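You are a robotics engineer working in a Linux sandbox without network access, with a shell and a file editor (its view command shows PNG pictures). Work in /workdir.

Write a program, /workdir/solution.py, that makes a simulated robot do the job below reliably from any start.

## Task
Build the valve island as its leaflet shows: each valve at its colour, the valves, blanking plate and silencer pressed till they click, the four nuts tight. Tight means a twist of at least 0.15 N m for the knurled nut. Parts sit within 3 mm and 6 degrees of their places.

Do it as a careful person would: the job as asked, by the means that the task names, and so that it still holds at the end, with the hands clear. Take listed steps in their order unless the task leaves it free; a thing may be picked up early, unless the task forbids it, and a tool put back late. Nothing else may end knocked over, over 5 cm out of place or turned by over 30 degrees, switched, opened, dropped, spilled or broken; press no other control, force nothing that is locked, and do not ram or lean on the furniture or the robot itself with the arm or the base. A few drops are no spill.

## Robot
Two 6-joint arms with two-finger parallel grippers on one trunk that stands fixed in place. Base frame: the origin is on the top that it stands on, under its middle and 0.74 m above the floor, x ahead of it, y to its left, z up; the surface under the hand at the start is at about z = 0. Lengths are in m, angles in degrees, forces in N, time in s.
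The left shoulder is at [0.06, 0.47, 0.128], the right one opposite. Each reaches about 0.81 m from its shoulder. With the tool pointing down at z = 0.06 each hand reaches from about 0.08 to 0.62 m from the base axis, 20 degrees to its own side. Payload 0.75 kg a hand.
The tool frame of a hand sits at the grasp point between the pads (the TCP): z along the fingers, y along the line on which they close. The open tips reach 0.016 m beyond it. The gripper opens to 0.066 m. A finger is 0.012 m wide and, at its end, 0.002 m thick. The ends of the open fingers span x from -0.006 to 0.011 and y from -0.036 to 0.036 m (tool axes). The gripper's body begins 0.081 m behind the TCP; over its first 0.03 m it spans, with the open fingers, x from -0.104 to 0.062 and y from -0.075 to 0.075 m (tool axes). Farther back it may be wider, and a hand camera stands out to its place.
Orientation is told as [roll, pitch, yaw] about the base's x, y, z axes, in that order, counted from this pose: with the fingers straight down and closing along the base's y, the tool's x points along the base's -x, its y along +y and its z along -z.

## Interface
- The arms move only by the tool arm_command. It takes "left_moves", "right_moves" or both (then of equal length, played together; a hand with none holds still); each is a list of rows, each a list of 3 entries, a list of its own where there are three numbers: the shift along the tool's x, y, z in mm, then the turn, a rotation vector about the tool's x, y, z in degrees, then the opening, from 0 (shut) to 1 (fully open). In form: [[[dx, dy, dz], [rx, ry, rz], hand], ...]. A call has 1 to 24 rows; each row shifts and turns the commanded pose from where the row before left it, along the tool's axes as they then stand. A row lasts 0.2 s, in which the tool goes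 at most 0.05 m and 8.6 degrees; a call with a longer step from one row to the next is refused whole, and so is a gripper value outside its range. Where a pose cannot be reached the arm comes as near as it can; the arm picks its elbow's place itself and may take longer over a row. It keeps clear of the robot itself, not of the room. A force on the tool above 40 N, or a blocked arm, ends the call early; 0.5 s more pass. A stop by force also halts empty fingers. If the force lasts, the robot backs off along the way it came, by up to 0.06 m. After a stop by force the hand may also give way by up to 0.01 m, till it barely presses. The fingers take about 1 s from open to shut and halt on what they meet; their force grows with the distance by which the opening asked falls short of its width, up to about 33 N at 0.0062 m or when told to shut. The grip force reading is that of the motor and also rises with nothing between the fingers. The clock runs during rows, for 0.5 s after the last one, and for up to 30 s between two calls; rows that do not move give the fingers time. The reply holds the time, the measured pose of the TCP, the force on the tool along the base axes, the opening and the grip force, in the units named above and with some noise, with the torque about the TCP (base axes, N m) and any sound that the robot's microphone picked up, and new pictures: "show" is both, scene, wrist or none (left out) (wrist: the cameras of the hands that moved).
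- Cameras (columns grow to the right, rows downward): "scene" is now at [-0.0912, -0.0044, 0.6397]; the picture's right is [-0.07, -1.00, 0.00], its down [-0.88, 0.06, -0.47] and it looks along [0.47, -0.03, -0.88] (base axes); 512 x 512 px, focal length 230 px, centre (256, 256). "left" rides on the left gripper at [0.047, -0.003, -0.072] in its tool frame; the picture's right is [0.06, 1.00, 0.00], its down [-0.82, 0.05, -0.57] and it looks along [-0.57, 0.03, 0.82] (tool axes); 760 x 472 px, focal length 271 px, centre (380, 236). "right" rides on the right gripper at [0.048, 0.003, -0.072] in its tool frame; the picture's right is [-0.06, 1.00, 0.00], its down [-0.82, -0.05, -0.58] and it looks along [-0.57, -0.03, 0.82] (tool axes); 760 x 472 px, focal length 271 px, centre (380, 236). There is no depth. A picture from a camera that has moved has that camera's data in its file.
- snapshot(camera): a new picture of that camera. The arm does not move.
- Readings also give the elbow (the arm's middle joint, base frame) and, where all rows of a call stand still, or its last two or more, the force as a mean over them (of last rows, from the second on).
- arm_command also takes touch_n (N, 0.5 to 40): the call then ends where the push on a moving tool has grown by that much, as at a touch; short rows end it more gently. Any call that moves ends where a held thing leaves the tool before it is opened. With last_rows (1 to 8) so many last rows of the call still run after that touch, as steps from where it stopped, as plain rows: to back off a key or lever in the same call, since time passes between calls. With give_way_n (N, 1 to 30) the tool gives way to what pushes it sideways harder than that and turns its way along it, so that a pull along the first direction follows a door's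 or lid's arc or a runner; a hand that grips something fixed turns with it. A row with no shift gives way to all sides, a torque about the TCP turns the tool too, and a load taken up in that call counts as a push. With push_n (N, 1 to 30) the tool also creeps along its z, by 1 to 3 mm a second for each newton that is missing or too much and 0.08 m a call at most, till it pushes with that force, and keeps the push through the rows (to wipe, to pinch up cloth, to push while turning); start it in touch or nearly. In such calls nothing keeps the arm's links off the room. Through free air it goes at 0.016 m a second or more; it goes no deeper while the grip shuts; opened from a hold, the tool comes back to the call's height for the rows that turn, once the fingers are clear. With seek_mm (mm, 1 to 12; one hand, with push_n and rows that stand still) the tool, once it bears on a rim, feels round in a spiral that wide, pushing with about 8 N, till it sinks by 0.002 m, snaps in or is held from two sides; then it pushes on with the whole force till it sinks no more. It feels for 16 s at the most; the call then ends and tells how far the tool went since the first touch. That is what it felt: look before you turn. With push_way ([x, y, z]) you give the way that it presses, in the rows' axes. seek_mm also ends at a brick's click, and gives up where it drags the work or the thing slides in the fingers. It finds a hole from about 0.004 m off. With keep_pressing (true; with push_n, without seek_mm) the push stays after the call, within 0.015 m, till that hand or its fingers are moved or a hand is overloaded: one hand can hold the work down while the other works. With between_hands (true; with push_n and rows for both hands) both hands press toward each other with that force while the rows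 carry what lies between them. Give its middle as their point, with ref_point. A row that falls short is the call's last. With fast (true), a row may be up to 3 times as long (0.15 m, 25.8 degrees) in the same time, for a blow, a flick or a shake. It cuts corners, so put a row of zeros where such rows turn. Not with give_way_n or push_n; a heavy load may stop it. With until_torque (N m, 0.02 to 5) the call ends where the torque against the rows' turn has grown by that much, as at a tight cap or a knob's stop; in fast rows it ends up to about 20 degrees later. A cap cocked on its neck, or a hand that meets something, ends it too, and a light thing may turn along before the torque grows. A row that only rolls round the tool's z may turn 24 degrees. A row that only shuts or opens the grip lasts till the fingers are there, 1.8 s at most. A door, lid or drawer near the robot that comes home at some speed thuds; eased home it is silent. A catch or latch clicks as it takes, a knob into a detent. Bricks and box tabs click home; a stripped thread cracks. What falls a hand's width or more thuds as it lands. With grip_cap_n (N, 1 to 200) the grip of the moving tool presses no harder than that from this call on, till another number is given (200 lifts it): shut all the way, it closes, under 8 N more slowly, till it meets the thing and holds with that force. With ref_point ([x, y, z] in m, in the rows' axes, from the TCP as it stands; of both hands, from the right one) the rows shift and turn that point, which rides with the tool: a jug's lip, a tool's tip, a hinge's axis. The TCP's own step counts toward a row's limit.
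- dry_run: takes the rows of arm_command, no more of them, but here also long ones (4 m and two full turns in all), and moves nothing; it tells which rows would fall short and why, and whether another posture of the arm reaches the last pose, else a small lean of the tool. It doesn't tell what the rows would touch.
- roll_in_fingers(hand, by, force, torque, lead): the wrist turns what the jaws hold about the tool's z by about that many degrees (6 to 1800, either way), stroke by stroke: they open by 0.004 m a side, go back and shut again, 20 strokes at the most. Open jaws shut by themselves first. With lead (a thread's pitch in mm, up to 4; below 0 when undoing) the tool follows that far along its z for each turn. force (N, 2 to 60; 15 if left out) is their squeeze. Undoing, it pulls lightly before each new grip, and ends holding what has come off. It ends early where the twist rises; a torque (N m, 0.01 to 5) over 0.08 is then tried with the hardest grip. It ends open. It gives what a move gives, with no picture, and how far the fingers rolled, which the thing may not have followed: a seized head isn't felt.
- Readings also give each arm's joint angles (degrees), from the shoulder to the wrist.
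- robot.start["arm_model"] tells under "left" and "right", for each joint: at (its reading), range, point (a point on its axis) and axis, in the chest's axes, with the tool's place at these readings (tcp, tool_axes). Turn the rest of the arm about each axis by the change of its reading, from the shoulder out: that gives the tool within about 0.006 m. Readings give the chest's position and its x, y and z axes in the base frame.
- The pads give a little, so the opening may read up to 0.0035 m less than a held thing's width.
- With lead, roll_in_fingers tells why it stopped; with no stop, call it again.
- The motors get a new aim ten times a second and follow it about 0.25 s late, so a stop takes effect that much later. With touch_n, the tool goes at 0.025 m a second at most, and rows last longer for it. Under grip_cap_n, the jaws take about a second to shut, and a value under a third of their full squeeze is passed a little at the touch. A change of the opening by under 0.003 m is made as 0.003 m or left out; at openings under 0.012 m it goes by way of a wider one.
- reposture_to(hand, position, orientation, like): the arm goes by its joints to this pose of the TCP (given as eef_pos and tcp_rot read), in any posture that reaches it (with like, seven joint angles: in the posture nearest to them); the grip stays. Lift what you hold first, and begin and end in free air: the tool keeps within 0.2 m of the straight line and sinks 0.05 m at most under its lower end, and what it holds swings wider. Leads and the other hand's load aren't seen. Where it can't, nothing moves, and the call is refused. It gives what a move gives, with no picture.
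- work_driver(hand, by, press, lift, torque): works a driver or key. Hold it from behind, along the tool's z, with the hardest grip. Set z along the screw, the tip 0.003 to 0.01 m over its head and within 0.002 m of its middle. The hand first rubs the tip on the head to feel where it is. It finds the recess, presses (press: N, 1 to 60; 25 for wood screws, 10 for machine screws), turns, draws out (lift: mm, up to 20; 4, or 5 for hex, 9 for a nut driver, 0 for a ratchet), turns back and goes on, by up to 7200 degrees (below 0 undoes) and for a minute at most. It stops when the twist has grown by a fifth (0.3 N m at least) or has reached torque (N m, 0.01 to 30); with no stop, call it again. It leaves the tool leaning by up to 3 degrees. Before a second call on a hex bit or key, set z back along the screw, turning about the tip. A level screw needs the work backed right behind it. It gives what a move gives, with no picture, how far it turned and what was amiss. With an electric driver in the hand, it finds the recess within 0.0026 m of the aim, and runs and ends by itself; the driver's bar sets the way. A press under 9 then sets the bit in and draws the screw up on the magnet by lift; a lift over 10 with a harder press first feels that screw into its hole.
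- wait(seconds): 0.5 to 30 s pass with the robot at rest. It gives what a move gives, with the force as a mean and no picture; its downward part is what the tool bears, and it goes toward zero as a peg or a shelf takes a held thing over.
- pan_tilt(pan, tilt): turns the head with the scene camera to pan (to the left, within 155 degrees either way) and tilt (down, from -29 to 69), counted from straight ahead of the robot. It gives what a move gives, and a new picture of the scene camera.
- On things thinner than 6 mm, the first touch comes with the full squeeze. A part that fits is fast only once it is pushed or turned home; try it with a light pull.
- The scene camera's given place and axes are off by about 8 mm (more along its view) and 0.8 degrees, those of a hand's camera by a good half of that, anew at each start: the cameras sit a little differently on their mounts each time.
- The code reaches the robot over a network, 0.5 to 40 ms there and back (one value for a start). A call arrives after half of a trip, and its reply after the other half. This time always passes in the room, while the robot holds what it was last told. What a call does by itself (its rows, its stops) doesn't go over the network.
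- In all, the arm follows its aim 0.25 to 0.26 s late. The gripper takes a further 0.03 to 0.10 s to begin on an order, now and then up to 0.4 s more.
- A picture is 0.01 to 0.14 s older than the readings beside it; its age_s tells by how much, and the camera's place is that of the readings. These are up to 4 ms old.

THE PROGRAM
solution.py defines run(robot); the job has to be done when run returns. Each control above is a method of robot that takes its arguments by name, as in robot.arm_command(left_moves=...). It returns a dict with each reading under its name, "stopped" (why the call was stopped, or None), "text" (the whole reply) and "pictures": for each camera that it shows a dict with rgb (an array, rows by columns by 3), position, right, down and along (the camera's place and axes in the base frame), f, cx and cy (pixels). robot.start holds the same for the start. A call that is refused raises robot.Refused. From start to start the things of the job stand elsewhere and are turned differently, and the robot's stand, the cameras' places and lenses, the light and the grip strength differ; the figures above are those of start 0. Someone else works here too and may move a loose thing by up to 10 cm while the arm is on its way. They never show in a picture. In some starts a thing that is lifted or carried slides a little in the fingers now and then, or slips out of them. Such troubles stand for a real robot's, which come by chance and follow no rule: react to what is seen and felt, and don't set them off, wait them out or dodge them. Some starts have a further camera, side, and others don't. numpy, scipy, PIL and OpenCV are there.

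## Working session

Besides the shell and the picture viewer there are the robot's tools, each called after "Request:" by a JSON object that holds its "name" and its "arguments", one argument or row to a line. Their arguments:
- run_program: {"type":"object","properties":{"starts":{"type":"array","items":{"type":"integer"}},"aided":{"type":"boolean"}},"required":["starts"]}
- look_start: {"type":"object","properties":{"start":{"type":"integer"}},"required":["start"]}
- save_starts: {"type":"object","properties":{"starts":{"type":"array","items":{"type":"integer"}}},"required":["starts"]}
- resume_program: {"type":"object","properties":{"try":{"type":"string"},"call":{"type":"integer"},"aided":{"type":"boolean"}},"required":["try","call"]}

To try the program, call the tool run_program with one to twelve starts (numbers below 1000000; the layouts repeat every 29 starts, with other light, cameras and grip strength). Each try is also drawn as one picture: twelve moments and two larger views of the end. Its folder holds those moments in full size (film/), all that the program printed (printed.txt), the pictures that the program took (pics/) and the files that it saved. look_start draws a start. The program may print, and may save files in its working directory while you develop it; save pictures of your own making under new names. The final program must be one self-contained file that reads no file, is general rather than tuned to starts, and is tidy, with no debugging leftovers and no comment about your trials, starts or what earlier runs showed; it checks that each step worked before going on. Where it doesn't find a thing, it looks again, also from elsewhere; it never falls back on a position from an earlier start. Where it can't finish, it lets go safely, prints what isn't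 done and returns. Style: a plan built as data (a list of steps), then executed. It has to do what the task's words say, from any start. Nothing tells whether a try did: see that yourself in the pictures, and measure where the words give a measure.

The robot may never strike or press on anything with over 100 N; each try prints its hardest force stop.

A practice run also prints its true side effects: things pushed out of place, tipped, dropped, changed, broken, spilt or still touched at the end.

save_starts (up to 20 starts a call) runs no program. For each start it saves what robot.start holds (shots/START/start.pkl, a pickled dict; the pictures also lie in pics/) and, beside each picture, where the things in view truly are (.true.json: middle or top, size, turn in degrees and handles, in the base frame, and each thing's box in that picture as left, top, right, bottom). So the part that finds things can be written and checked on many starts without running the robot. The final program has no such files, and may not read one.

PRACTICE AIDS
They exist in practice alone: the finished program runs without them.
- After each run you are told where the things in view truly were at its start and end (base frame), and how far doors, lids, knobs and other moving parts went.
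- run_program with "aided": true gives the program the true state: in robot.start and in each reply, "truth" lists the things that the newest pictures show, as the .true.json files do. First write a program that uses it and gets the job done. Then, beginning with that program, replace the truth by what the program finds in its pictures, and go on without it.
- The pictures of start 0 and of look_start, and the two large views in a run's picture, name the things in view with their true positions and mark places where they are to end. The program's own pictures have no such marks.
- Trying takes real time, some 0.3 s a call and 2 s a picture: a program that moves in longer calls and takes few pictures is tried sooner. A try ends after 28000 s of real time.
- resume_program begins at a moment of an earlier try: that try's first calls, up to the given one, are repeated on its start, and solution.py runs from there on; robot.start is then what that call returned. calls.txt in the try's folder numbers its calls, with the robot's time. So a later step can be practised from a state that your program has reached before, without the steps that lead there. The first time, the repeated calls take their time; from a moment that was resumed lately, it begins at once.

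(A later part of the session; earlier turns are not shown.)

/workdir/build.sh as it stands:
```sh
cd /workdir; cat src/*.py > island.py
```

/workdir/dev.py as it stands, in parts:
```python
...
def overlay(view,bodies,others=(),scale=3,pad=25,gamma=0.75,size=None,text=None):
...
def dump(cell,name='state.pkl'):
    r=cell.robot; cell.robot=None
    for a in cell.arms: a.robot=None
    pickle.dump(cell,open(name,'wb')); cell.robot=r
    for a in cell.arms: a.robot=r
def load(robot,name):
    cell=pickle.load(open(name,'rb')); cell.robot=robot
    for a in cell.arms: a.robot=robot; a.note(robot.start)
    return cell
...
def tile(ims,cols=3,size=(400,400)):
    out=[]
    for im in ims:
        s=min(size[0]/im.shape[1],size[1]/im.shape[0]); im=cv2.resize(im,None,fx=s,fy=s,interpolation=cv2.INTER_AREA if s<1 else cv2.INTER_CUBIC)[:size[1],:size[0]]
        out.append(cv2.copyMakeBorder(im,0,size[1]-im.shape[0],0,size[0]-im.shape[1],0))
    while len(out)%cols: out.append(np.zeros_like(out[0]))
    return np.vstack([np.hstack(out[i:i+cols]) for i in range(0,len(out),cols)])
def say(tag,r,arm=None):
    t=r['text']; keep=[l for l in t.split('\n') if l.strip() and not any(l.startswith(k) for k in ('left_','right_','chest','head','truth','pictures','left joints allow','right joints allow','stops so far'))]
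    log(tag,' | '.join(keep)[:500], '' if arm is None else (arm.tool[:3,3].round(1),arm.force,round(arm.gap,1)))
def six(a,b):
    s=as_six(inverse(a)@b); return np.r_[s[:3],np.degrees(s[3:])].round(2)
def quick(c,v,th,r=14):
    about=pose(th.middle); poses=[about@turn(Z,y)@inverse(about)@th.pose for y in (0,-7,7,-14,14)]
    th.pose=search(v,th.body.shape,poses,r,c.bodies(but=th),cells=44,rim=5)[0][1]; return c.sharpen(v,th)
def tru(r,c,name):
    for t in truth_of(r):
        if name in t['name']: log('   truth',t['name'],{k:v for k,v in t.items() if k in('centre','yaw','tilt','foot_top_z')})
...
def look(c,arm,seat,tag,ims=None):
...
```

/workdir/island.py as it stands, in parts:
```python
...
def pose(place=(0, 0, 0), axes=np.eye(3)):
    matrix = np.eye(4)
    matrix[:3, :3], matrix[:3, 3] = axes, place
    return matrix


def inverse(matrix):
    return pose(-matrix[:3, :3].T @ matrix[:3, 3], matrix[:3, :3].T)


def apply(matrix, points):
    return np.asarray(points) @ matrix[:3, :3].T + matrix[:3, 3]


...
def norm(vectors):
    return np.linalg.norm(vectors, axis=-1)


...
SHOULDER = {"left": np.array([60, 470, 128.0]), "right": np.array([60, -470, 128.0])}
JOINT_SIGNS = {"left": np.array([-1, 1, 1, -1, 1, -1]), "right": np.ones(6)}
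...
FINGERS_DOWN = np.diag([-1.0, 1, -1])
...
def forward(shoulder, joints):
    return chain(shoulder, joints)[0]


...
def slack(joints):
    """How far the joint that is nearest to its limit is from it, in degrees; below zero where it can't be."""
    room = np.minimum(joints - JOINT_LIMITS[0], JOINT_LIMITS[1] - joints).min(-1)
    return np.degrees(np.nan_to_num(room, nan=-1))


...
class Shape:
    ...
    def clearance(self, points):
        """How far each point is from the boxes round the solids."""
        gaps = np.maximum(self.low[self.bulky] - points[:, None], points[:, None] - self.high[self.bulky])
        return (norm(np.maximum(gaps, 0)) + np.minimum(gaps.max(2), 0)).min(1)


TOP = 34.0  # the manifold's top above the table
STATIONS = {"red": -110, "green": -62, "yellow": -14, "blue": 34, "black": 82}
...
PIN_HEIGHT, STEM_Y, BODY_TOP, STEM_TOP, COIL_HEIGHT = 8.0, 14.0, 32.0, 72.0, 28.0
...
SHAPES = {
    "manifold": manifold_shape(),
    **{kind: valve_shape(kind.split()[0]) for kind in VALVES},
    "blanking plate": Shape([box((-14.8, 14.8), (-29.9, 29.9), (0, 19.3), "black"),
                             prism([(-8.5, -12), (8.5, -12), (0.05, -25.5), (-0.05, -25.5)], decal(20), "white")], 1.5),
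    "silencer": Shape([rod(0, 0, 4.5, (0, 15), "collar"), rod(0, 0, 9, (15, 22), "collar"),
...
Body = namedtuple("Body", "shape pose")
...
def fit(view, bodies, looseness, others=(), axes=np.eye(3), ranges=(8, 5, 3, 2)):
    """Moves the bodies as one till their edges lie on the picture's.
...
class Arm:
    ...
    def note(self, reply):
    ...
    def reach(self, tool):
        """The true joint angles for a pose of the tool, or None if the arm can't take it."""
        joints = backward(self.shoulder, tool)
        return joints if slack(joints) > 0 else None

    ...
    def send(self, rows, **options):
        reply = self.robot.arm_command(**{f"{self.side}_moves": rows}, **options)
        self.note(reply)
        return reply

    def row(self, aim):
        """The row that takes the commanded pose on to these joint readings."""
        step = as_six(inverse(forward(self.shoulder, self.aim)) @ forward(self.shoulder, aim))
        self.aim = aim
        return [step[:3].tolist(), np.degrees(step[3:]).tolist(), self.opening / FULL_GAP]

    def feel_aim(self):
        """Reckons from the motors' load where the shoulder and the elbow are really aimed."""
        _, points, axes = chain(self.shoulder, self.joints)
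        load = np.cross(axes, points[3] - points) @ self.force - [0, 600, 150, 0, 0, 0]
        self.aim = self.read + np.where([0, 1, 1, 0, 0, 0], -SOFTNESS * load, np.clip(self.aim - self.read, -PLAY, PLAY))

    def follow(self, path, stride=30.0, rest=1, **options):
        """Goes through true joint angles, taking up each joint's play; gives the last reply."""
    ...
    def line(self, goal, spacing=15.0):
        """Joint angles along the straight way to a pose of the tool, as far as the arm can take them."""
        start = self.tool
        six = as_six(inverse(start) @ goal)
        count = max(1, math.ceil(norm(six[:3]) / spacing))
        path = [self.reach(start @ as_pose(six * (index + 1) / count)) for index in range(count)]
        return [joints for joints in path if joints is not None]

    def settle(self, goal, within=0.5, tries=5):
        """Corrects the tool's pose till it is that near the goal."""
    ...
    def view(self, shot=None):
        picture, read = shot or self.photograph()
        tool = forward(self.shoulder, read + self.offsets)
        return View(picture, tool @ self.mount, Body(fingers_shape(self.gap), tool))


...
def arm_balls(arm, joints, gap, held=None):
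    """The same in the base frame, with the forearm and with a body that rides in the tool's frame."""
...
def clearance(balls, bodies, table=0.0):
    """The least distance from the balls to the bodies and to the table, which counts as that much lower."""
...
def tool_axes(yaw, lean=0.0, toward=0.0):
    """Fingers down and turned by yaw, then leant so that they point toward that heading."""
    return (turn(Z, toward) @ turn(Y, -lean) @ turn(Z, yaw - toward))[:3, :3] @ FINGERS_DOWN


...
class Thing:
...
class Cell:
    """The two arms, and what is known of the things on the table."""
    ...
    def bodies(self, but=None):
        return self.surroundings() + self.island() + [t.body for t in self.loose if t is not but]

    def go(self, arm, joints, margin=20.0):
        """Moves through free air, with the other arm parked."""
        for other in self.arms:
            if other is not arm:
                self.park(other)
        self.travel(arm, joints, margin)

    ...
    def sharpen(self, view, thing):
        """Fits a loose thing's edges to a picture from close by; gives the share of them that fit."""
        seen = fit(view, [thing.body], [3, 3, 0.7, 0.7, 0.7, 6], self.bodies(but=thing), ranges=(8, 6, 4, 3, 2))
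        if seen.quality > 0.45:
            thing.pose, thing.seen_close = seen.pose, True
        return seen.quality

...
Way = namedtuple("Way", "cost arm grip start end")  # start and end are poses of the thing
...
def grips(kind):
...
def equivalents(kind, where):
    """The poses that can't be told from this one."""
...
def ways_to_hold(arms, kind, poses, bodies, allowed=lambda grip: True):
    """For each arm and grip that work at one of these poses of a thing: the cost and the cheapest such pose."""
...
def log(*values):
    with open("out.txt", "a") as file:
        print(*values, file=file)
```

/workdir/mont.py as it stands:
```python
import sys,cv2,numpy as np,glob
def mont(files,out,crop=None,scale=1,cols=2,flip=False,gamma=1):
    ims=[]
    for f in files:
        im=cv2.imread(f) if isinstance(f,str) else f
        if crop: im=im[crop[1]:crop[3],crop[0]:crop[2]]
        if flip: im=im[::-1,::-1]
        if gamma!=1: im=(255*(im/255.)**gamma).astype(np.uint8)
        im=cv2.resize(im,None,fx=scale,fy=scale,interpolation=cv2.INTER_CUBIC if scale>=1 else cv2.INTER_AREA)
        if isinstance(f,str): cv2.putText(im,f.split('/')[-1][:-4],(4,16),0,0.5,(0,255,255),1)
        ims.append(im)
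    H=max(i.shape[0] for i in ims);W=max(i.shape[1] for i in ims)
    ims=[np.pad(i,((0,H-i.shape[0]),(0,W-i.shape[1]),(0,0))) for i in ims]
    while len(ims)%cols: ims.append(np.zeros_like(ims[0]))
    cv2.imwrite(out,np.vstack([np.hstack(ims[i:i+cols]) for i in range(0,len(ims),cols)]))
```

```bash
cd /workdir && cat runs/018_start23/out.txt
```

```text
a 0.7 0.85 slip [-0.09  0.03  0.04  0.02  0.09  0.05] rel [ 2.06 -2.69 34.37  1.08  0.38 -0.34]
miss [-1.34  2.53 -0.23  0.47 -0.14  0.17]
miss [-2.52 -0.42 -3.38 -0.33  0.16  0.29]
miss [-2.68 -0.43 -2.71 -0.52  0.47 -0.01]
miss [-0.33 -1.65 -3.99 -0.13  0.16 -0.12]
miss [-1.47 -1.48 -3.51 -0.32  0.46 -0.22]
miss [-1.91 -0.49 -3.4  -0.22  0.46 -0.02]
miss [-2.13 -0.39 -3.39 -0.13  0.46 -0.02]
miss [-2.35 -1.3  -3.69 -0.33  0.26 -0.01]
miss [-0.96 -1.6  -3.68 -0.13  0.16 -0.02]
miss [-1.75 -1.3  -2.39 -0.23  0.36 -0.12]
miss [-1.71 -0.28 -3.41 -0.32  0.56 -0.12]
miss [ 0.78 -0.08 -4.02 -0.23  0.26  0.08]
b 0.71 0.85 slip [-0.03 -0.17  0.11 -0.45  0.05  0.01] rel [-0.14  0.68 10.18 -0.55  0.37 -0.01]
seek time_s: 169.6 | the left tool went since the first touch: [0.0005, 0.0013, -0.0001] (array([221.4, -31.6,  67.7]), array([-16.2,  19.2,  14.5]), 29.3)
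d 0.62 0.72 slip [ 0.09 -0.03  0.09 -0.08 -0.12  0.07] rel [ 0.38 -0.07  1.57 -0.93 -0.49 -0.66]
   truth green valve {'centre': [0.221, -0.036, 0.071], 'yaw': -104.0, 'tilt': 1, 'foot_top_z': [0.035, 0.107]}
push30 time_s: 172.4 | heard: snap (array([223. , -32.1,  63.1]), array([-12.1,  12.2,  30.9]), 29.4)
e 0.43 0.81 slip [ 0.28 -1.19  2.49 -4.25 -0.42  0.35] rel [ 1.03  0.59 -0.5  -4.73 -1.3  -0.71]
   truth green valve {'centre': [0.221, -0.035, 0.07], 'yaw': -104.0, 'tilt': 0, 'foot_top_z': [0.034, 0.106]}
```

```bash
cd /workdir && tail -2 runs/018_start23/calls.txt && cat >> dev.py <<'EOF'
def direct(c,th,seat,allowed=lambda g:True):
    kind=th.kind
    a=ways_to_hold(c.arms,kind,equivalents(kind,th.pose),c.bodies(but=th),allowed); b=ways_to_hold(c.arms,kind,equivalents(kind,c.manifold@seat),c.bodies(but=th),allowed)
    both=sorted([k for k in a if k in b],key=lambda k:a[k][0]+b[k][0])
    if not both: return None
    k=both[0]; return Way(a[k][0]+b[k][0],k[0],grips(kind)[k[1]],a[k][1],b[k][1])
def dtake(c,th,way,ims):
    arm,grip=way.arm,way.grip; th.pose=way.start
    arm.opening=66; c.go(arm,arm.reach(th.pose@grip.pose@pose(-Z*60)) if arm.reach(th.pose@grip.pose@pose(-Z*60)) is not None else arm.reach(th.pose@grip.pose@pose(-Z*30)))
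    v=arm.view(); log('hover',quick(c,v,th),th.middle); ims.append(overlay(v,[th.body],size=(400,400)))
    arm.opening=min(66,grip.width+24)
    arm.follow(arm.line(th.pose@grip.pose@pose(-Z*20)),stride=20)
    v=arm.view(); p0=th.pose; q=c.sharpen(v,th); log('again',q,six(p0,th.pose)); ims.append(overlay(v,[th.body],size=(400,400)))
    tool=th.pose@grip.pose
    arm.follow(arm.line(tool),stride=10); log('miss',six(tool,arm.tool))
    log(arm.settle(tool,1.0,3),six(tool,arm.tool))
    r=arm.grip(0); say('grip',r,arm)
    c.loose.remove(th); c.held=Thing(th.kind,inverse(arm.tool)@th.pose)
    r=arm.follow(arm.line(pose(Z*35)@arm.tool),stride=15); say('lift',r,arm)
    v=arm.view(); tool=v.hiding[0].pose
    f=fit(v,[Body(SHAPES[th.kind],tool@c.held.pose)],[3,3,3,3,5,3],c.bodies(),ranges=(14,10,7,5,3,2))
    log('held',f.quality,f.count,six(tool@c.held.pose,f.pose)); c.held.pose=inverse(tool)@f.pose
    ims.append(overlay(v,[Body(SHAPES[th.kind],f.pose)],size=(400,400)))
def align(c,arm,want,tol=0.8):
    off=np.zeros(3)
    for k in range(10):
        goal=pose(off)@want@inverse(c.held.pose)
        arm.follow([arm.reach(pose(Z*8)@goal)]*2+[arm.reach(goal)],stride=10); m=(arm.tool@c.held.pose-want)[:3,3]; log('   miss',m)
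        if norm(m[:2])<tol: break
        off-=m*(0.5 if k else 0.2)
def release(c,arm,width,up=60):
    r=arm.grip(width+10); say('open',r,arm); arm.feel_aim()
    r=arm.follow(arm.line(arm.tool@pose(-Z*up)),stride=15); say('away',r,arm); c.held=None; return r
EOF
cat > solution.py <<'EOF'
import sys; sys.path.insert(0,'/workdir')
from dev import *
def run(robot):
    c=load(robot,'/workdir/runs/018_start23/state.pkl'); arm=c.arms[0]; ims=[]
    r=release(c,arm,30); tru(r,c,'green')
    c.mounted.append(Thing('green valve',pose([STATIONS['green'],0,TOP])))
    seat=pose([STATIONS['green'],STEM_Y,TOP+BODY_TOP])
    opts=[(direct(c,t,seat),t) for t in c.loose if t.kind=='coil']; way,th=min([o for o in opts if o[0]],key=lambda o:o[0].cost)
    arm=way.arm; log(arm.side,way.cost,th.middle)
    dtake(c,th,way,ims)
    c.go(arm,arm.reach(pose(Z*55)@c.manifold@seat@inverse(c.held.pose)))
    S=look(c,arm,seat,'a',ims)
    align(c,arm,S@pose(Z*45))
    S=look(c,arm,seat,'b',ims)
    r=arm.send([arm.row(arm.aim)]*3,push_n=5); say('push5',r,arm); look(c,arm,seat,'d',ims); tru(r,c,'coil')
    cv2.imwrite('m.png',tile(ims,3,(420,330)))
    dump(c)
EOF
sh build.sh
```

```text
82 172.4 s arm_command
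83 172.5 s snapshot
```

Request:
{"name": "resume_program", "arguments": {
  "try": "018_start23",
  "call": 83,
  "aided": true
}}

```text
start 23: the program ran to its end; ended at 214 s after 22 calls; force stops 0; side effects: vi coil is still touched; picture: runs/019_start23/film.png
truly, at the start (base frame, m): valve manifold middle [0.204, -0.091, 0.025], turned -103.0 degrees; solenoid coil middle [0.393, -0.16, 0.014], turned 45.0 degrees; solenoid coil middle [0.29, -0.352, 0.014], turned -27.0 degrees; solenoid coil middle [0.333, -0.277, 0.014], turned 70.0 degrees; solenoid coil middle [0.054, -0.176, 0.014], turned 89.0 degrees; red valve middle [0.295, 0.29, 0.036], turned -83.0 degrees; knurled nut middle [0.344, 0.137, 0.007], turned -50.0 degrees; green valve middle [0.338, 0.044, 0.036], turned -105.0 degrees; knurled nut middle [0.377, 0.194, 0.007], turned 81.0 degrees; yellow valve middle [0.087, 0.231, 0.015], turned 129.0 degrees; knurled nut middle [0.497, 0.267, 0.007], turned 114.0 degrees; blue valve middle [0.197, 0.258, 0.015], turned -166.0 degrees; knurled nut middle [0.296, 0.403, 0.007], turned 147.0 degrees; silencer middle [0.417, -0.486, 0.009], turned 167.0 degrees; blanking plate middle [0.462, -0.318, 0.01], turned -22.0 degrees; valve island leaflet middle [0.627, -0.026, 0.133], turned -87.0 degrees
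truly, at the end (base frame, m): valve manifold middle [0.205, -0.087, 0.025], turned -103.0 degrees; solenoid coil middle [0.393, -0.16, 0.014], turned 45.0 degrees; solenoid coil middle [0.237, -0.032, 0.12], turned -103.0 degrees; solenoid coil middle [0.333, -0.277, 0.014], turned 70.0 degrees; solenoid coil middle [0.054, -0.176, 0.014], turned 89.0 degrees; red valve middle [0.295, 0.29, 0.036], turned -83.0 degrees; knurled nut middle [0.344, 0.137, 0.007], turned -50.0 degrees; green valve middle [0.221, -0.032, 0.07], turned -104.0 degrees; knurled nut middle [0.377, 0.194, 0.007], turned 81.0 degrees; yellow valve middle [0.087, 0.231, 0.015], turned 129.0 degrees; knurled nut middle [0.497, 0.267, 0.007], turned 114.0 degrees; blue valve middle [0.197, 0.258, 0.015], turned -166.0 degrees; knurled nut middle [0.296, 0.403, 0.007], turned 147.0 degrees; silencer middle [0.417, -0.486, 0.009], turned 167.0 degrees; blanking plate middle [0.462, -0.318, 0.01], turned -22.0 degrees; valve island leaflet middle [0.627, -0.026, 0.133], turned -87.0 degrees
```

```bash
cd /workdir && cat runs/019_start23/out.txt; tail -1 runs/019_start23/calls.txt
```

```text
open time_s: 174.2 | left hand out of reach, approached as far as the arm can: row 1 (row 1: the arm can't take that pose from this posture; short by 0.0 m and 3.0 degrees) (array([223.5, -32.4,  63.7]), array([ 2.3, -7.8,  1.4]), 40.3)
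away time_s: 176.5 (array([261.2, -17.5,  91.1]), array([ 3.9, -7.1, -3.7]), 40.3)
   truth green valve {'centre': [0.221, -0.032, 0.07], 'yaw': -104.0, 'tilt': 0, 'foot_top_z': [0.034, 0.106]}
right 7.639797847904874e-06 [ 296.   -347.45   14.  ]
hover 0.753731343283582 [ 293.16 -347.23   14.73]
again 0.7415730337078652 [ 0.76  0.    0.37  0.1  -0.29 -0.95]
miss [-0.21  0.08  0.41 -0.12  0.12 -0.35]
True [-0.21  0.08  0.41 -0.12  0.12 -0.35]
grip time_s: 194.1 (array([ 289.5, -355.5,   27. ]), array([3.5, 1.5, 5.1]), 27.0)
lift time_s: 195.4 (array([ 288.2, -356.9,   61. ]), array([ 1.1, -0.1, -8.7]), 27.0)
held 0.676056338028169 96 [ 0.98 -0.15 -0.19 -0.46 -0.1  -0.47]
a 0.57 0.86 slip [-0.18  2.75  2.25  3.38  0.17  0.03] rel [ 1.95  2.99 54.47  3.76  0.21 -0.36]
   miss [ 1.11  1.39 -0.49]
   miss [-0.84 -1.11 -2.25]
   miss [ 0.59  0.26 -1.8 ]
b 0.68 0.82 slip [ 0.22  1.65  1.35  1.48 -0.26  0.28] rel [-2.95  0.82 44.02  1.2  -0.2  -0.1 ]
push5 time_s: 213.7 (array([232.9, -27.4, 131.4]), array([ 0.9,  4.8, 14.6]), 27.0)
d 0.69 0.81 slip [ 0.17  0.37  0.29  0.32 -0.23  0.11] rel [-2.96  1.02 43.77  1.64 -0.28 -0.09]
   truth solenoid coil {'centre': [0.393, -0.16, 0.014], 'yaw': 45.0, 'tilt': 0, 'foot_top_z': [0.0, 0.028]}
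   truth solenoid coil {'centre': [0.237, -0.032, 0.12], 'yaw': -103.0, 'tilt': 3, 'foot_top_z': [0.105, 0.135]}
   truth solenoid coil {'centre': [0.333, -0.277, 0.014], 'yaw': 70.0, 'tilt': 0, 'foot_top_z': [0.0, 0.028]}
   truth solenoid coil {'centre': [0.054, -0.176, 0.014], 'yaw': 89.0, 'tilt': 0, 'foot_top_z': [0.0, 0.028]}
105 213.7 s snapshot
```

```bash
cd /workdir && sed -n 80,92p runs/019_start23/calls.txt; cat > solution.py <<'EOF'
import sys; sys.path.insert(0,'/workdir')
from dev import *
def run(robot):
    c=load(robot,'/workdir/runs/018_start23/state.pkl'); arm=c.arms[0]; ims=[]
    log(robot.start['text'][:900])
    log('q',np.degrees(arm.read),np.degrees(arm.aim-arm.read),arm.force)
    r=arm.grip(40); log(r['text'][:1200]); log('q',np.degrees(arm.read),np.degrees(arm.aim-arm.read),arm.force)
    arm.feel_aim(); log('q',np.degrees(arm.read),np.degrees(arm.aim-arm.read),arm.force)
    for k in range(3):
        r=arm.send([[[0,0,-5],[0,0,0],0.6]]); say('up',r,arm); log('q',np.degrees(arm.read))
EOF
```

```text
80 169.6 s arm_command
81 169.6 s snapshot
82 172.4 s arm_command
83 172.5 s snapshot
84 174.2 s arm_command
85 176.5 s arm_command
86 182.8 s arm_command
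87 185.3 s arm_command
88 190.0 s arm_command
89 190.0 s snapshot
90 191.4 s arm_command
91 191.4 s snapshot
92 192.6 s arm_command
```

Request:
{"name": "resume_program", "arguments": {
  "try": "018_start23",
  "call": 83
}}

```text
start 23: the program ran to its end; ended at 176 s after 4 calls; force stops 0; side effects: vi valve green is still touched; picture: runs/020_start23/film.png
truly, at the start (base frame, m): valve manifold middle [0.204, -0.091, 0.025], turned -103.0 degrees; solenoid coil middle [0.393, -0.16, 0.014], turned 45.0 degrees; solenoid coil middle [0.29, -0.352, 0.014], turned -27.0 degrees; solenoid coil middle [0.333, -0.277, 0.014], turned 70.0 degrees; solenoid coil middle [0.054, -0.176, 0.014], turned 89.0 degrees; red valve middle [0.295, 0.29, 0.036], turned -83.0 degrees; knurled nut middle [0.344, 0.137, 0.007], turned -50.0 degrees; green valve middle [0.338, 0.044, 0.036], turned -105.0 degrees; knurled nut middle [0.377, 0.194, 0.007], turned 81.0 degrees; yellow valve middle [0.087, 0.231, 0.015], turned 129.0 degrees; knurled nut middle [0.497, 0.267, 0.007], turned 114.0 degrees; blue valve middle [0.197, 0.258, 0.015], turned -166.0 degrees; knurled nut middle [0.296, 0.403, 0.007], turned 147.0 degrees; silencer middle [0.417, -0.486, 0.009], turned 167.0 degrees; blanking plate middle [0.462, -0.318, 0.01], turned -22.0 degrees; valve island leaflet middle [0.627, -0.026, 0.133], turned -87.0 degrees
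truly, at the end (base frame, m): valve manifold middle [0.204, -0.09, 0.025], turned -103.0 degrees; solenoid coil middle [0.393, -0.16, 0.014], turned 45.0 degrees; solenoid coil middle [0.29, -0.352, 0.014], turned -27.0 degrees; solenoid coil middle [0.333, -0.277, 0.014], turned 70.0 degrees; solenoid coil middle [0.054, -0.176, 0.014], turned 89.0 degrees; red valve middle [0.295, 0.29, 0.036], turned -83.0 degrees; knurled nut middle [0.344, 0.137, 0.007], turned -50.0 degrees; green valve middle [0.22, -0.035, 0.07], turned -104.0 degrees; yellow valve middle [0.087, 0.231, 0.015], turned 129.0 degrees; knurled nut middle [0.497, 0.267, 0.007], turned 114.0 degrees; blue valve middle [0.197, 0.258, 0.015], turned -166.0 degrees; silencer middle [0.417, -0.486, 0.009], turned 167.0 degrees; blanking plate middle [0.462, -0.318, 0.01], turned -22.0 degrees; silencer holder middle [0.38, -0.405, 0.009], turned -90.0 degrees; valve island leaflet middle [0.627, -0.026, 0.133], turned -87.0 degrees
```

```bash
cd /workdir && cat runs/020_start23/out.txt
```

```text
taken
q [-72.12  39.31  60.95  -0.37  80.46 123.04] [-0.75  0.23 -2.07  1.25  3.39 -1.81] [-12.5   9.9  32. ]
time_s: 174.2
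left_eef_pos: [0.2216, -0.0339, 0.0693]
left_tcp_rot: [-0.3, -0.6, 165.0]
left_ft_force: [3.8, -7.6, 1.6]
left_mean force: [2.33, -7.6, 2.23]
left_moment: [0.26, 0.09, -0.02]
left_finger_gap: 0.0403
left_gripper_force: 0.0
left_joint angles: [72.1, 39.3, 0.0, 61.0, 0.3, 80.3, -123.1]
left_elbow: [0.133, 0.245, 0.3231]
left hand out of reach, approached as far as the arm can: row 1 (row 1: the arm can't take that pose from this posture; short by 0.0 m and 3.0 degrees)
right_eef_pos: [0.2842, -0.4822, 0.2619]
right_tcp_rot: [-6.1, 1.3, 0.6]
right_ft_force: [1.5, -0.3, -0.3]
right_mean force: [0.99, -0.07, 0.3]
right_moment: [0.01, 0.01, 0.03]
right_finger_gap: 0.0659
right_gripper_force: 0.0
right_joint angles: [2.2, -24.3, 0.0, 107.7, -6.1, 98.1, 0.7]
right_elbow: [-0.009, -0.473, 0.4259]
left joints allow a turn about the tool's z of: [50.0, -290.0]
chest position: [-0.0001, -0.0, 0.128]
chest axes: [[1.0, 0.0, 0.0], [0.0, 1.0, 0.0], [0.0, 0.0, 1.0]]
head pan, tilt: [-1.2, 65.3]
q [-72.09  39.26  60.97  -0.35  80.34 122.97] [-0.78  0.28 -2.09  1.22  3.51 -1.74] [ 3.8 -7.6  1.6]
q [-72.09  39.26  60.97  -0.35  80.34 122.97] [-0.12  0.09  0.33  0.08  0.13 -0.08] [ 3.8 -7.6  1.6]
up time_s: 174.9 (array([240.7, -30.2,  49.5]), array([-3. , -4.3,  9.6]), 41.0)
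q [-70.1   39.58  63.13  -0.88  76.3  126.8 ]
up time_s: 175.6 (array([240.8, -30.1,  49.5]), array([-6.8,  6.6,  0.2]), 40.9)
q [-70.08  39.57  63.16  -0.88  76.29 126.82]
up time_s: 176.3 (array([241.1, -29.7,  49.6]), array([-7.2,  6.4, -5.7]), 41.9)
q [-70.04  39.78  62.72  -0.86  76.87 126.64]
```

```bash
cd /workdir && cat > solution.py <<'EOF'
import sys; sys.path.insert(0,'/workdir')
from dev import *
def run(robot):
    c=load(robot,'/workdir/runs/010_start23/state.pkl'); arm=c.arms[0]; ims=[]
    c.loose=[t for t in c.loose if t.likeness>0.7]
    p=apply(c.manifold,[-38,0,TOP+16]); arm.opening=0
    def st(tag,r): say(tag,r,arm); log('      q',np.degrees(arm.read))
    for mode in ('push15','push30','seek'):
        T=pose(p,tool_axes(-20))
        c.go(arm,arm.reach(pose(Z*50)@T)); arm.follow(arm.line(pose(Z*6)@T),stride=10); arm.settle(pose(Z*6)@T,1.0,2); log('=====',mode,arm.tool[:3,3])
        opt=dict(push15=dict(push_n=15),push30=dict(push_n=30),seek=dict(push_n=12,seek_mm=4))[mode]
        st(mode,arm.send([[[0,0,0],[0,0,0],0]]*8,**opt))
        r=robot.wait(seconds=1); arm.note(r); st('wait',r)
        st('still',arm.send([[[0,0,0],[0,0,0],0]]*2))
        st('tiny',arm.send([[[0,0,-0.2],[0,0,0],0]]*2))
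        for k in range(3): st('up',arm.send([[[0,0,-5],[0,0,0],0]]*2))
        arm.feel_aim()
EOF
```

```text
(no output)
```

Request:
{"name": "resume_program", "arguments": {
  "try": "010_start23",
  "call": 51
}}

```text
start 23: the program ran to its end; ended at 177 s after 34 calls; force stops 0; side effects: none; picture: runs/021_start23/film.png
truly, at the start (base frame, m): valve manifold middle [0.204, -0.091, 0.025], turned -103.0 degrees; solenoid coil middle [0.393, -0.16, 0.014], turned 45.0 degrees; solenoid coil middle [0.29, -0.352, 0.014], turned -27.0 degrees; solenoid coil middle [0.333, -0.277, 0.014], turned 70.0 degrees; solenoid coil middle [0.054, -0.176, 0.014], turned 89.0 degrees; red valve middle [0.295, 0.29, 0.036], turned -83.0 degrees; knurled nut middle [0.344, 0.137, 0.007], turned -50.0 degrees; green valve middle [0.338, 0.044, 0.036], turned -105.0 degrees; knurled nut middle [0.377, 0.194, 0.007], turned 81.0 degrees; yellow valve middle [0.087, 0.231, 0.015], turned 129.0 degrees; knurled nut middle [0.497, 0.267, 0.007], turned 114.0 degrees; blue valve middle [0.197, 0.258, 0.015], turned -166.0 degrees; knurled nut middle [0.296, 0.403, 0.007], turned 147.0 degrees; silencer middle [0.417, -0.486, 0.009], turned 167.0 degrees; blanking plate middle [0.462, -0.318, 0.01], turned -22.0 degrees; valve island leaflet middle [0.627, -0.026, 0.133], turned -87.0 degrees
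truly, at the end (base frame, m): valve manifold middle [0.204, -0.091, 0.025], turned -103.0 degrees; solenoid coil middle [0.393, -0.16, 0.014], turned 45.0 degrees; solenoid coil middle [0.29, -0.352, 0.014], turned -27.0 degrees; solenoid coil middle [0.333, -0.277, 0.014], turned 70.0 degrees; solenoid coil middle [0.054, -0.176, 0.014], turned 89.0 degrees; red valve middle [0.295, 0.29, 0.036], turned -83.0 degrees; knurled nut middle [0.344, 0.137, 0.007], turned -50.0 degrees; green valve middle [0.338, 0.044, 0.036], turned -105.0 degrees; knurled nut middle [0.377, 0.194, 0.007], turned 81.0 degrees; yellow valve middle [0.087, 0.231, 0.015], turned 129.0 degrees; knurled nut middle [0.497, 0.267, 0.007], turned 114.0 degrees; blue valve middle [0.197, 0.258, 0.015], turned -166.0 degrees; knurled nut middle [0.296, 0.403, 0.007], turned 147.0 degrees; silencer middle [0.417, -0.486, 0.009], turned 167.0 degrees; blanking plate middle [0.462, -0.318, 0.01], turned -22.0 degrees; silencer holder middle [0.38, -0.405, 0.009], turned -90.0 degrees
```

```bash
cd /workdir && cat runs/021_start23/out.txt
```

```text
===== push15 [218.64 -53.88  54.02]
push15 time_s: 129.3 (array([218.8, -55.9,  49.8]), array([-0.9,  3.5, 15.7]), 0.0)
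      q [-73.51  44.68  53.69   0.16  81.51 -53.03]
wait time_s: 130.8 (array([218.8, -55.9,  49.8]), array([-0.4,  3. , 15.6]), 0.0)
      q [-73.51  44.68  53.69   0.16  81.51 -53.03]
still time_s: 131.7 (array([218.8, -55.9,  49.8]), array([-1. ,  3.6, 16.5]), 0.0)
      q [-73.51  44.68  53.69   0.16  81.51 -53.03]
tiny time_s: 132.6 (array([218.8, -55.9,  49.8]), array([ 1.3, -4. , 17.7]), 0.0)
      q [-73.49  44.47  54.08   0.12  81.11 -52.91]
up time_s: 133.5 (array([218.9, -55.9,  49.8]), array([-5.1, 15.2,  1.3]), 0.0)
      q [-73.48  44.61  53.82   0.1   81.37 -52.99]
up time_s: 134.5 (array([218.3, -53.9,  53. ]), array([-4.6, 14.2, -1.8]), 0.0)
      q [-73.45  44.76  52.9    0.04  83.06 -52.96]
up time_s: 135.4 (array([218.3, -53.7,  59.6]), array([-2.9, 11.2, -5.1]), 0.0)
      q [-73.46  44.8   51.56   0.06  84.72 -52.96]
===== push30 [219.37 -56.63  56.72]
push30 time_s: 142.3 (array([220.4, -62.9,  50. ]), array([-1.5,  6.7, 25.7]), 0.0)
      q [-73.52  43.97  55.03   0.04  78.08 -52.69]
wait time_s: 143.8 (array([220.4, -63. ,  49.9]), array([-0.5,  1. , 25.8]), 0.0)
      q [-73.5   43.93  55.13  -0.02  77.94 -52.66]
still time_s: 144.8 (array([220.4, -63. ,  49.9]), array([-1.8,  2.5, 26.7]), 0.0)
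      q [-73.5   43.93  55.13  -0.02  77.94 -52.66]
tiny time_s: 145.7 (array([220.4, -63. ,  49.9]), array([-0.8,  0.6, 26.7]), 0.0)
      q [-73.52  43.67  55.62   0.02  77.43 -52.67]
up time_s: 146.6 (array([220.6, -63. ,  50. ]), array([-4.2, 14.9, 12.9]), 0.0)
      q [-73.49  43.81  55.33  -0.01  77.72 -52.65]
up time_s: 147.6 (array([220.9, -61.5,  49.9]), array([-4.3, 13.3,  3.5]), 0.0)
      q [-73.43  44.24  54.5    0.04  78.97 -53.12]
up time_s: 148.5 (array([219.7, -58.2,  51. ]), array([-4.7, 14.3, -2.6]), 0.0)
      q [-73.46  44.53  53.73   0.06  80.82 -53.17]
===== seek [216.45 -54.73  56.93]
seek time_s: 171.4 | the left tool went since the first touch: [-0.0007, -0.0013, 0.0001] (array([216.1, -56.8,  49.8]), array([ 2.5, -9.1, 13. ]), 0.0)
      q [-73.81  43.05  56.73   0.17  78.31 -52.02]
wait time_s: 172.9 (array([216. , -56.8,  49.8]), array([  2.4, -11.6,  13.6]), 0.0)
      q [-73.82  43.05  56.74   0.17  78.31 -52.03]
still time_s: 173.8 (array([216. , -56.8,  49.8]), array([ 2.3, -9.8, 13.5]), 0.0)
      q [-73.82  43.05  56.74   0.17  78.31 -52.03]
tiny time_s: 174.7 (array([216.1, -56.7,  49.8]), array([ 3.1, -9.3, 11.8]), 0.0)
      q [-73.81  43.03  56.77   0.19  78.3  -52.63]
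up time_s: 175.6 (array([215.3, -53.4,  49.8]), array([-2.5,  7.2,  0. ]), 0.0)
      q [-73.78  42.98  56.83   0.14  79.21 -52.9 ]
up time_s: 176.6 (array([214.5, -50.7,  52.1]), array([-2.4,  7.9, -3. ]), 0.0)
      q [-73.79  42.92  56.48   0.16  80.47 -52.91]
up time_s: 177.5 (array([214.8, -51.3,  59.7]), array([-1.1,  6.4, -5.2]), 0.0)
      q [-73.76  43.03  54.83   0.12  82.31 -52.87]
```

```bash
cd /workdir && cat >> dev.py <<'EOF'
def repost(arm,read,like=True):
    T=forward(SHOULDER[arm.side],read); q=np.degrees(read)*JOINT_SIGNS[arm.side]
    kw=dict(like=np.insert(q,2,0).tolist()) if like else {}
    r=arm.robot.reposture_to(hand=arm.side,position=(T[:3,3]/1000).tolist(),orientation=Rotation.from_matrix(T[:3,:3]@FINGERS_DOWN).as_euler('xyz',degrees=True).tolist(),**kw)
    arm.note(r); arm.aim=read.copy(); return r
EOF
cat > solution.py <<'EOF'
import sys; sys.path.insert(0,'/workdir')
from dev import *
def run(robot):
    c=load(robot,'/workdir/runs/010_start23/state.pkl'); arm=c.arms[0]; ims=[]
    c.loose=[t for t in c.loose if t.likeness>0.7]
    p=apply(c.manifold,[-38,0,TOP+16]); arm.opening=0
    def st(tag,r): say(tag,r,arm); log('      q',np.degrees(arm.read),'lag',np.degrees(arm.aim-arm.read))
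    def rp(tag,q):
        try: st(tag,repost(arm,q))
        except robot.Refused as e: log(tag,'refused',e)
    T=pose(p,tool_axes(-20))
    c.go(arm,arm.reach(pose(Z*50)@T))
    for k in range(5):
        rp('hi',arm.reach(pose(Z*30)@T)-arm.offsets); rp('lo',arm.reach(pose(Z*15)@T)-arm.offsets)
    for k in range(3): rp('same',arm.aim)
    for k in range(4): rp('j1',arm.aim+np.radians([.1,0,0,0,0,0]))
    st('push',arm.send([[[0,0,0],[0,0,0],0]]*14,push_n=30))
    rp('reset',arm.read)
    for k in range(3): st('up',arm.send([[[0,0,-5],[0,0,0],0]]*2))
    st('touch',arm.send([[[0,0,10],[0,0,0],0]]*5,touch_n=15))
    for k in range(2): st('up',arm.send([[[0,0,-5],[0,0,0],0]]*2))
EOF
```

```text
(no output)
```

Request:
{"name": "resume_program", "arguments": {
  "try": "010_start23",
  "call": 51
}}

```text
start 23: the program ran to its end; ended at 147 s after 27 calls; force stops 0; side effects: none; picture: runs/022_start23/film.png
truly, at the start (base frame, m): valve manifold middle [0.204, -0.091, 0.025], turned -103.0 degrees; solenoid coil middle [0.393, -0.16, 0.014], turned 45.0 degrees; solenoid coil middle [0.29, -0.352, 0.014], turned -27.0 degrees; solenoid coil middle [0.333, -0.277, 0.014], turned 70.0 degrees; solenoid coil middle [0.054, -0.176, 0.014], turned 89.0 degrees; red valve middle [0.295, 0.29, 0.036], turned -83.0 degrees; knurled nut middle [0.344, 0.137, 0.007], turned -50.0 degrees; green valve middle [0.338, 0.044, 0.036], turned -105.0 degrees; knurled nut middle [0.377, 0.194, 0.007], turned 81.0 degrees; yellow valve middle [0.087, 0.231, 0.015], turned 129.0 degrees; knurled nut middle [0.497, 0.267, 0.007], turned 114.0 degrees; blue valve middle [0.197, 0.258, 0.015], turned -166.0 degrees; knurled nut middle [0.296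, 0.403, 0.007], turned 147.0 degrees; silencer middle [0.417, -0.486, 0.009], turned 167.0 degrees; blanking plate middle [0.462, -0.318, 0.01], turned -22.0 degrees; valve island leaflet middle [0.627, -0.026, 0.133], turned -87.0 degrees
truly, at the end (base frame, m): valve manifold middle [0.204, -0.091, 0.025], turned -103.0 degrees; solenoid coil middle [0.393, -0.16, 0.014], turned 45.0 degrees; solenoid coil middle [0.29, -0.352, 0.014], turned -27.0 degrees; solenoid coil middle [0.333, -0.277, 0.014], turned 70.0 degrees; solenoid coil middle [0.054, -0.176, 0.014], turned 89.0 degrees; red valve middle [0.295, 0.29, 0.036], turned -83.0 degrees; knurled nut middle [0.344, 0.137, 0.007], turned -50.0 degrees; green valve middle [0.338, 0.044, 0.036], turned -105.0 degrees; knurled nut middle [0.377, 0.194, 0.007], turned 81.0 degrees; yellow valve middle [0.087, 0.231, 0.015], turned 129.0 degrees; knurled nut middle [0.497, 0.267, 0.007], turned 114.0 degrees; blue valve middle [0.197, 0.258, 0.015], turned -166.0 degrees; knurled nut middle [0.296, 0.403, 0.007], turned 147.0 degrees; silencer middle [0.417, -0.486, 0.009], turned 167.0 degrees; blanking plate middle [0.462, -0.318, 0.01], turned -22.0 degrees; silencer holder middle [0.38, -0.405, 0.009], turned -90.0 degrees
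```

```bash
cd /workdir && cat runs/022_start23/out.txt
```

```text
hi time_s: 124.2 (array([217. , -54.1,  74.4]), array([ 1. , -4.1,  3.4]), 0.0)
      q [-73.74  44.72  48.88   0.44  87.82 -53.25] lag [ 0.18 -0.78  0.36 -0.29 -0.51  0.2 ]
lo time_s: 125.0 (array([216.7, -53.8,  61.3]), array([ 1.4, -2.1,  4.1]), 0.0)
      q [-73.75  44.77  51.3    0.4   85.13 -53.18] lag [ 0.2  -0.42  0.07 -0.25 -0.35  0.13]
hi time_s: 125.8 (array([216.4, -51.4,  66.7]), array([-4.3, 13.2, -3.3]), 0.0)
      q [-73.71  44.77  50.28   0.42  87.01 -53.23] lag [ 0.16 -0.83 -1.04 -0.27  0.3   0.18]
lo time_s: 126.5 (array([216.9, -53.9,  60.8]), array([ 0. , -1.5,  3.6]), 0.0)
      q [-73.75  44.91  51.14   0.46  85.23 -53.19] lag [ 0.2  -0.56  0.23 -0.31 -0.45  0.14]
hi time_s: 127.3 (array([216.5, -51.5,  66.1]), array([-3.6, 11.8, -2.6]), 0.0)
      q [-73.7   44.96  50.03   0.4   87.2  -53.21] lag [ 0.14 -1.03 -0.79 -0.25  0.11  0.16]
lo time_s: 128.0 (array([216.7, -53.2,  59.1]), array([ 1.9, -2.9,  2.7]), 0.0)
      q [-73.74  44.9   51.48   0.44  85.04 -53.17] lag [ 0.18 -0.56 -0.11 -0.29 -0.26  0.12]
hi time_s: 128.8 (array([216.4, -51.4,  66.2]), array([-2.6, 11.6, -3.1]), 0.0)
      q [-73.71  44.92  50.09   0.4   87.19 -53.21] lag [ 0.15 -0.99 -0.85 -0.25  0.13  0.17]
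lo time_s: 129.5 (array([217. , -54. ,  60.9]), array([ 0. , -2. ,  4.1]), 0.0)
      q [-73.72  44.86  51.21   0.4   85.13 -53.26] lag [ 0.17 -0.52  0.16 -0.25 -0.35  0.21]
hi time_s: 130.3 (array([216.5, -52.1,  67. ]), array([-3.2, 13.4, -3.7]), 0.0)
      q [-73.72  44.97  49.85   0.42  87.24 -53.24] lag [ 0.17 -1.03 -0.61 -0.27  0.07  0.19]
lo time_s: 131.1 (array([216.7, -53.1,  58.9]), array([ 0.4, -4.2,  2.5]), 0.0)
      q [-73.7   44.94  51.45   0.36  85.09 -53.23] lag [ 0.15 -0.6  -0.08 -0.21 -0.31  0.18]
same time_s: 131.8 (array([216.7, -53.2,  58.7]), array([ 1.2, -0.6,  3.3]), 0.0)
      q [-73.74  44.91  51.53   0.44  84.97 -53.27] lag [ 0.18 -0.57 -0.16 -0.29 -0.19  0.22]
same time_s: 132.5 (array([216.7, -53.2,  58.6]), array([0. , 1.2, 3.9]), 0.0)
      q [-73.71  44.98  51.44   0.36  85.07 -53.23] lag [ 0.15 -0.63 -0.07 -0.21 -0.29  0.18]
same time_s: 133.2 (array([216.7, -53.2,  58.4]), array([-0.4,  0.3,  3.3]), 0.0)
      q [-73.71  44.98  51.46   0.36  85.04 -53.23] lag [ 0.15 -0.64 -0.09 -0.21 -0.26  0.18]
j1 time_s: 133.9 (array([216.5, -53.2,  58.2]), array([-1.4,  3.6,  2.8]), 0.0)
      q [-73.73  44.97  51.52   0.36  84.99 -53.26] lag [ 0.27 -0.63 -0.15 -0.21 -0.21  0.21]
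j1 time_s: 134.6 (array([217.6, -52.7,  58.2]), array([ 1.5, -5.8,  4. ]), 0.0)
      q [-73.6   44.92  51.61   0.36  84.95 -53.13] lag [ 0.25 -0.58 -0.24 -0.21 -0.17  0.08]
j1 time_s: 135.3 (array([218.4, -52.3,  57.7]), array([ 2. , -6.1,  4.2]), 0.0)
      q [-73.51  44.92  51.71   0.36  84.85 -53.04] lag [ 0.26 -0.58 -0.34 -0.22 -0.07 -0.01]
j1 time_s: 136.0 (array([219.6, -52.2,  57.6]), array([-3. , 10.5,  0.3]), 0.0)
      q [-73.32  45.03  51.53   0.14  84.96 -53.03] lag [ 0.17 -0.69 -0.16  0.01 -0.18 -0.02]
push time_s: 139.3 (array([219.2, -52.4,  49.7]), array([-1.9,  8.3, 32.4]), 0.0)
      q [-73.33  43.99  54.98   0.06  81.11 -52.94] lag [ 0.18  0.35 -3.61  0.09  3.67 -0.11]
reset time_s: 140.1 (array([219.5, -52.3,  49.7]), array([-0.6,  3.4,  5.8]), 0.0)
      q [-73.3   43.99  54.98   0.06  81.11 -52.81] lag [-0.03  0.   -0.   -0.    0.   -0.13]
up time_s: 141.0 (array([219., -49.,  51.]), array([-5. , 16.7, -1.7]), 0.0)
      q [-73.24  44.11  54.49   0.05  82.62 -52.84] lag [-0.09 -0.12  0.49  0.01 -1.51 -0.1 ]
up time_s: 141.9 (array([219.1, -49.3,  58.1]), array([-2.8, 11.7, -1.8]), 0.0)
      q [-73.22  44.17  53.01   0.01  84.31 -52.81] lag [-0.11 -0.18  1.96  0.05 -3.2  -0.12]
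up time_s: 142.8 (array([219.1, -48.9,  64.7]), array([-2.6, 10.3, -3.9]), 0.0)
      q [-73.23  44.17  51.76   0.03  85.93 -52.81] lag [-0.1  -0.18  3.22  0.03 -4.82 -0.12]
touch time_s: 144.8 | stopped in row 4 (left hand): the force on the tool changed by as much as was asked; the commanded pose now lies on the row's line, as far along as the tool got (array([218.7, -48.9,  50.5]), array([-3.7, 14.3, -2.1]), 0.0)
      q [-73.25  43.88  55.03   0.    82.09 -52.85] lag [-0.08  0.11 -0.05  0.06 -0.98 -0.09]
up time_s: 145.7 (array([218.7, -47.9,  55.9]), array([-0.5,  4.2, -3.4]), 0.0)
      q [-73.24  43.93  53.89   0.07  83.76 -52.84] lag [-0.09  0.06  1.09 -0.01 -2.65 -0.1 ]
up time_s: 146.6 (array([219. , -48.8,  66.1]), array([-1.3,  5.7, -3.6]), 0.0)
      q [-73.24  43.96  51.88   0.05  85.88 -52.93] lag [-0.09  0.04  3.09  0.01 -4.77 -0.01]
```

```bash
cd /workdir && cat > solution.py <<'EOF'
import sys; sys.path.insert(0,'/workdir')
from dev import *
def run(robot):
    c=Cell(robot); rng=np.random.default_rng(0); data=[]
    for arm in c.arms:
        s=1 if arm.side=='left' else -1
        for k in range(7):
            while True:
                T=pose([rng.uniform(150,400),s*rng.uniform(-100,380),rng.uniform(150,190)],tool_axes(rng.uniform(-120,120),rng.uniform(0,30),rng.uniform(0,360)))
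                q=arm.reach(T)
                if q is not None and slack(q)>5 and clearance(arm_balls(arm,q,66),c.bodies())>50: break
            c.go(arm,q)
            for n in range(10):
                d=np.radians(rng.choice([-1,1],6)*[1,1.6,1.3,1,1,1]) if n<7 else rng.normal(size=6)*np.radians(.3)
                a=(q if n<7 else arm.aim)+d; r0=arm.read
                try: r=repost(arm,a)
                except robot.Refused as e: log('refused',e); continue
                data.append((arm.side,k,n,r0,arm.aim.copy(),arm.read.copy(),np.array(r[arm.side+'_ft_force']),r['time_s']))
    pickle.dump(data,open('d.pkl','wb'))
EOF
```

```text
(no output)
```

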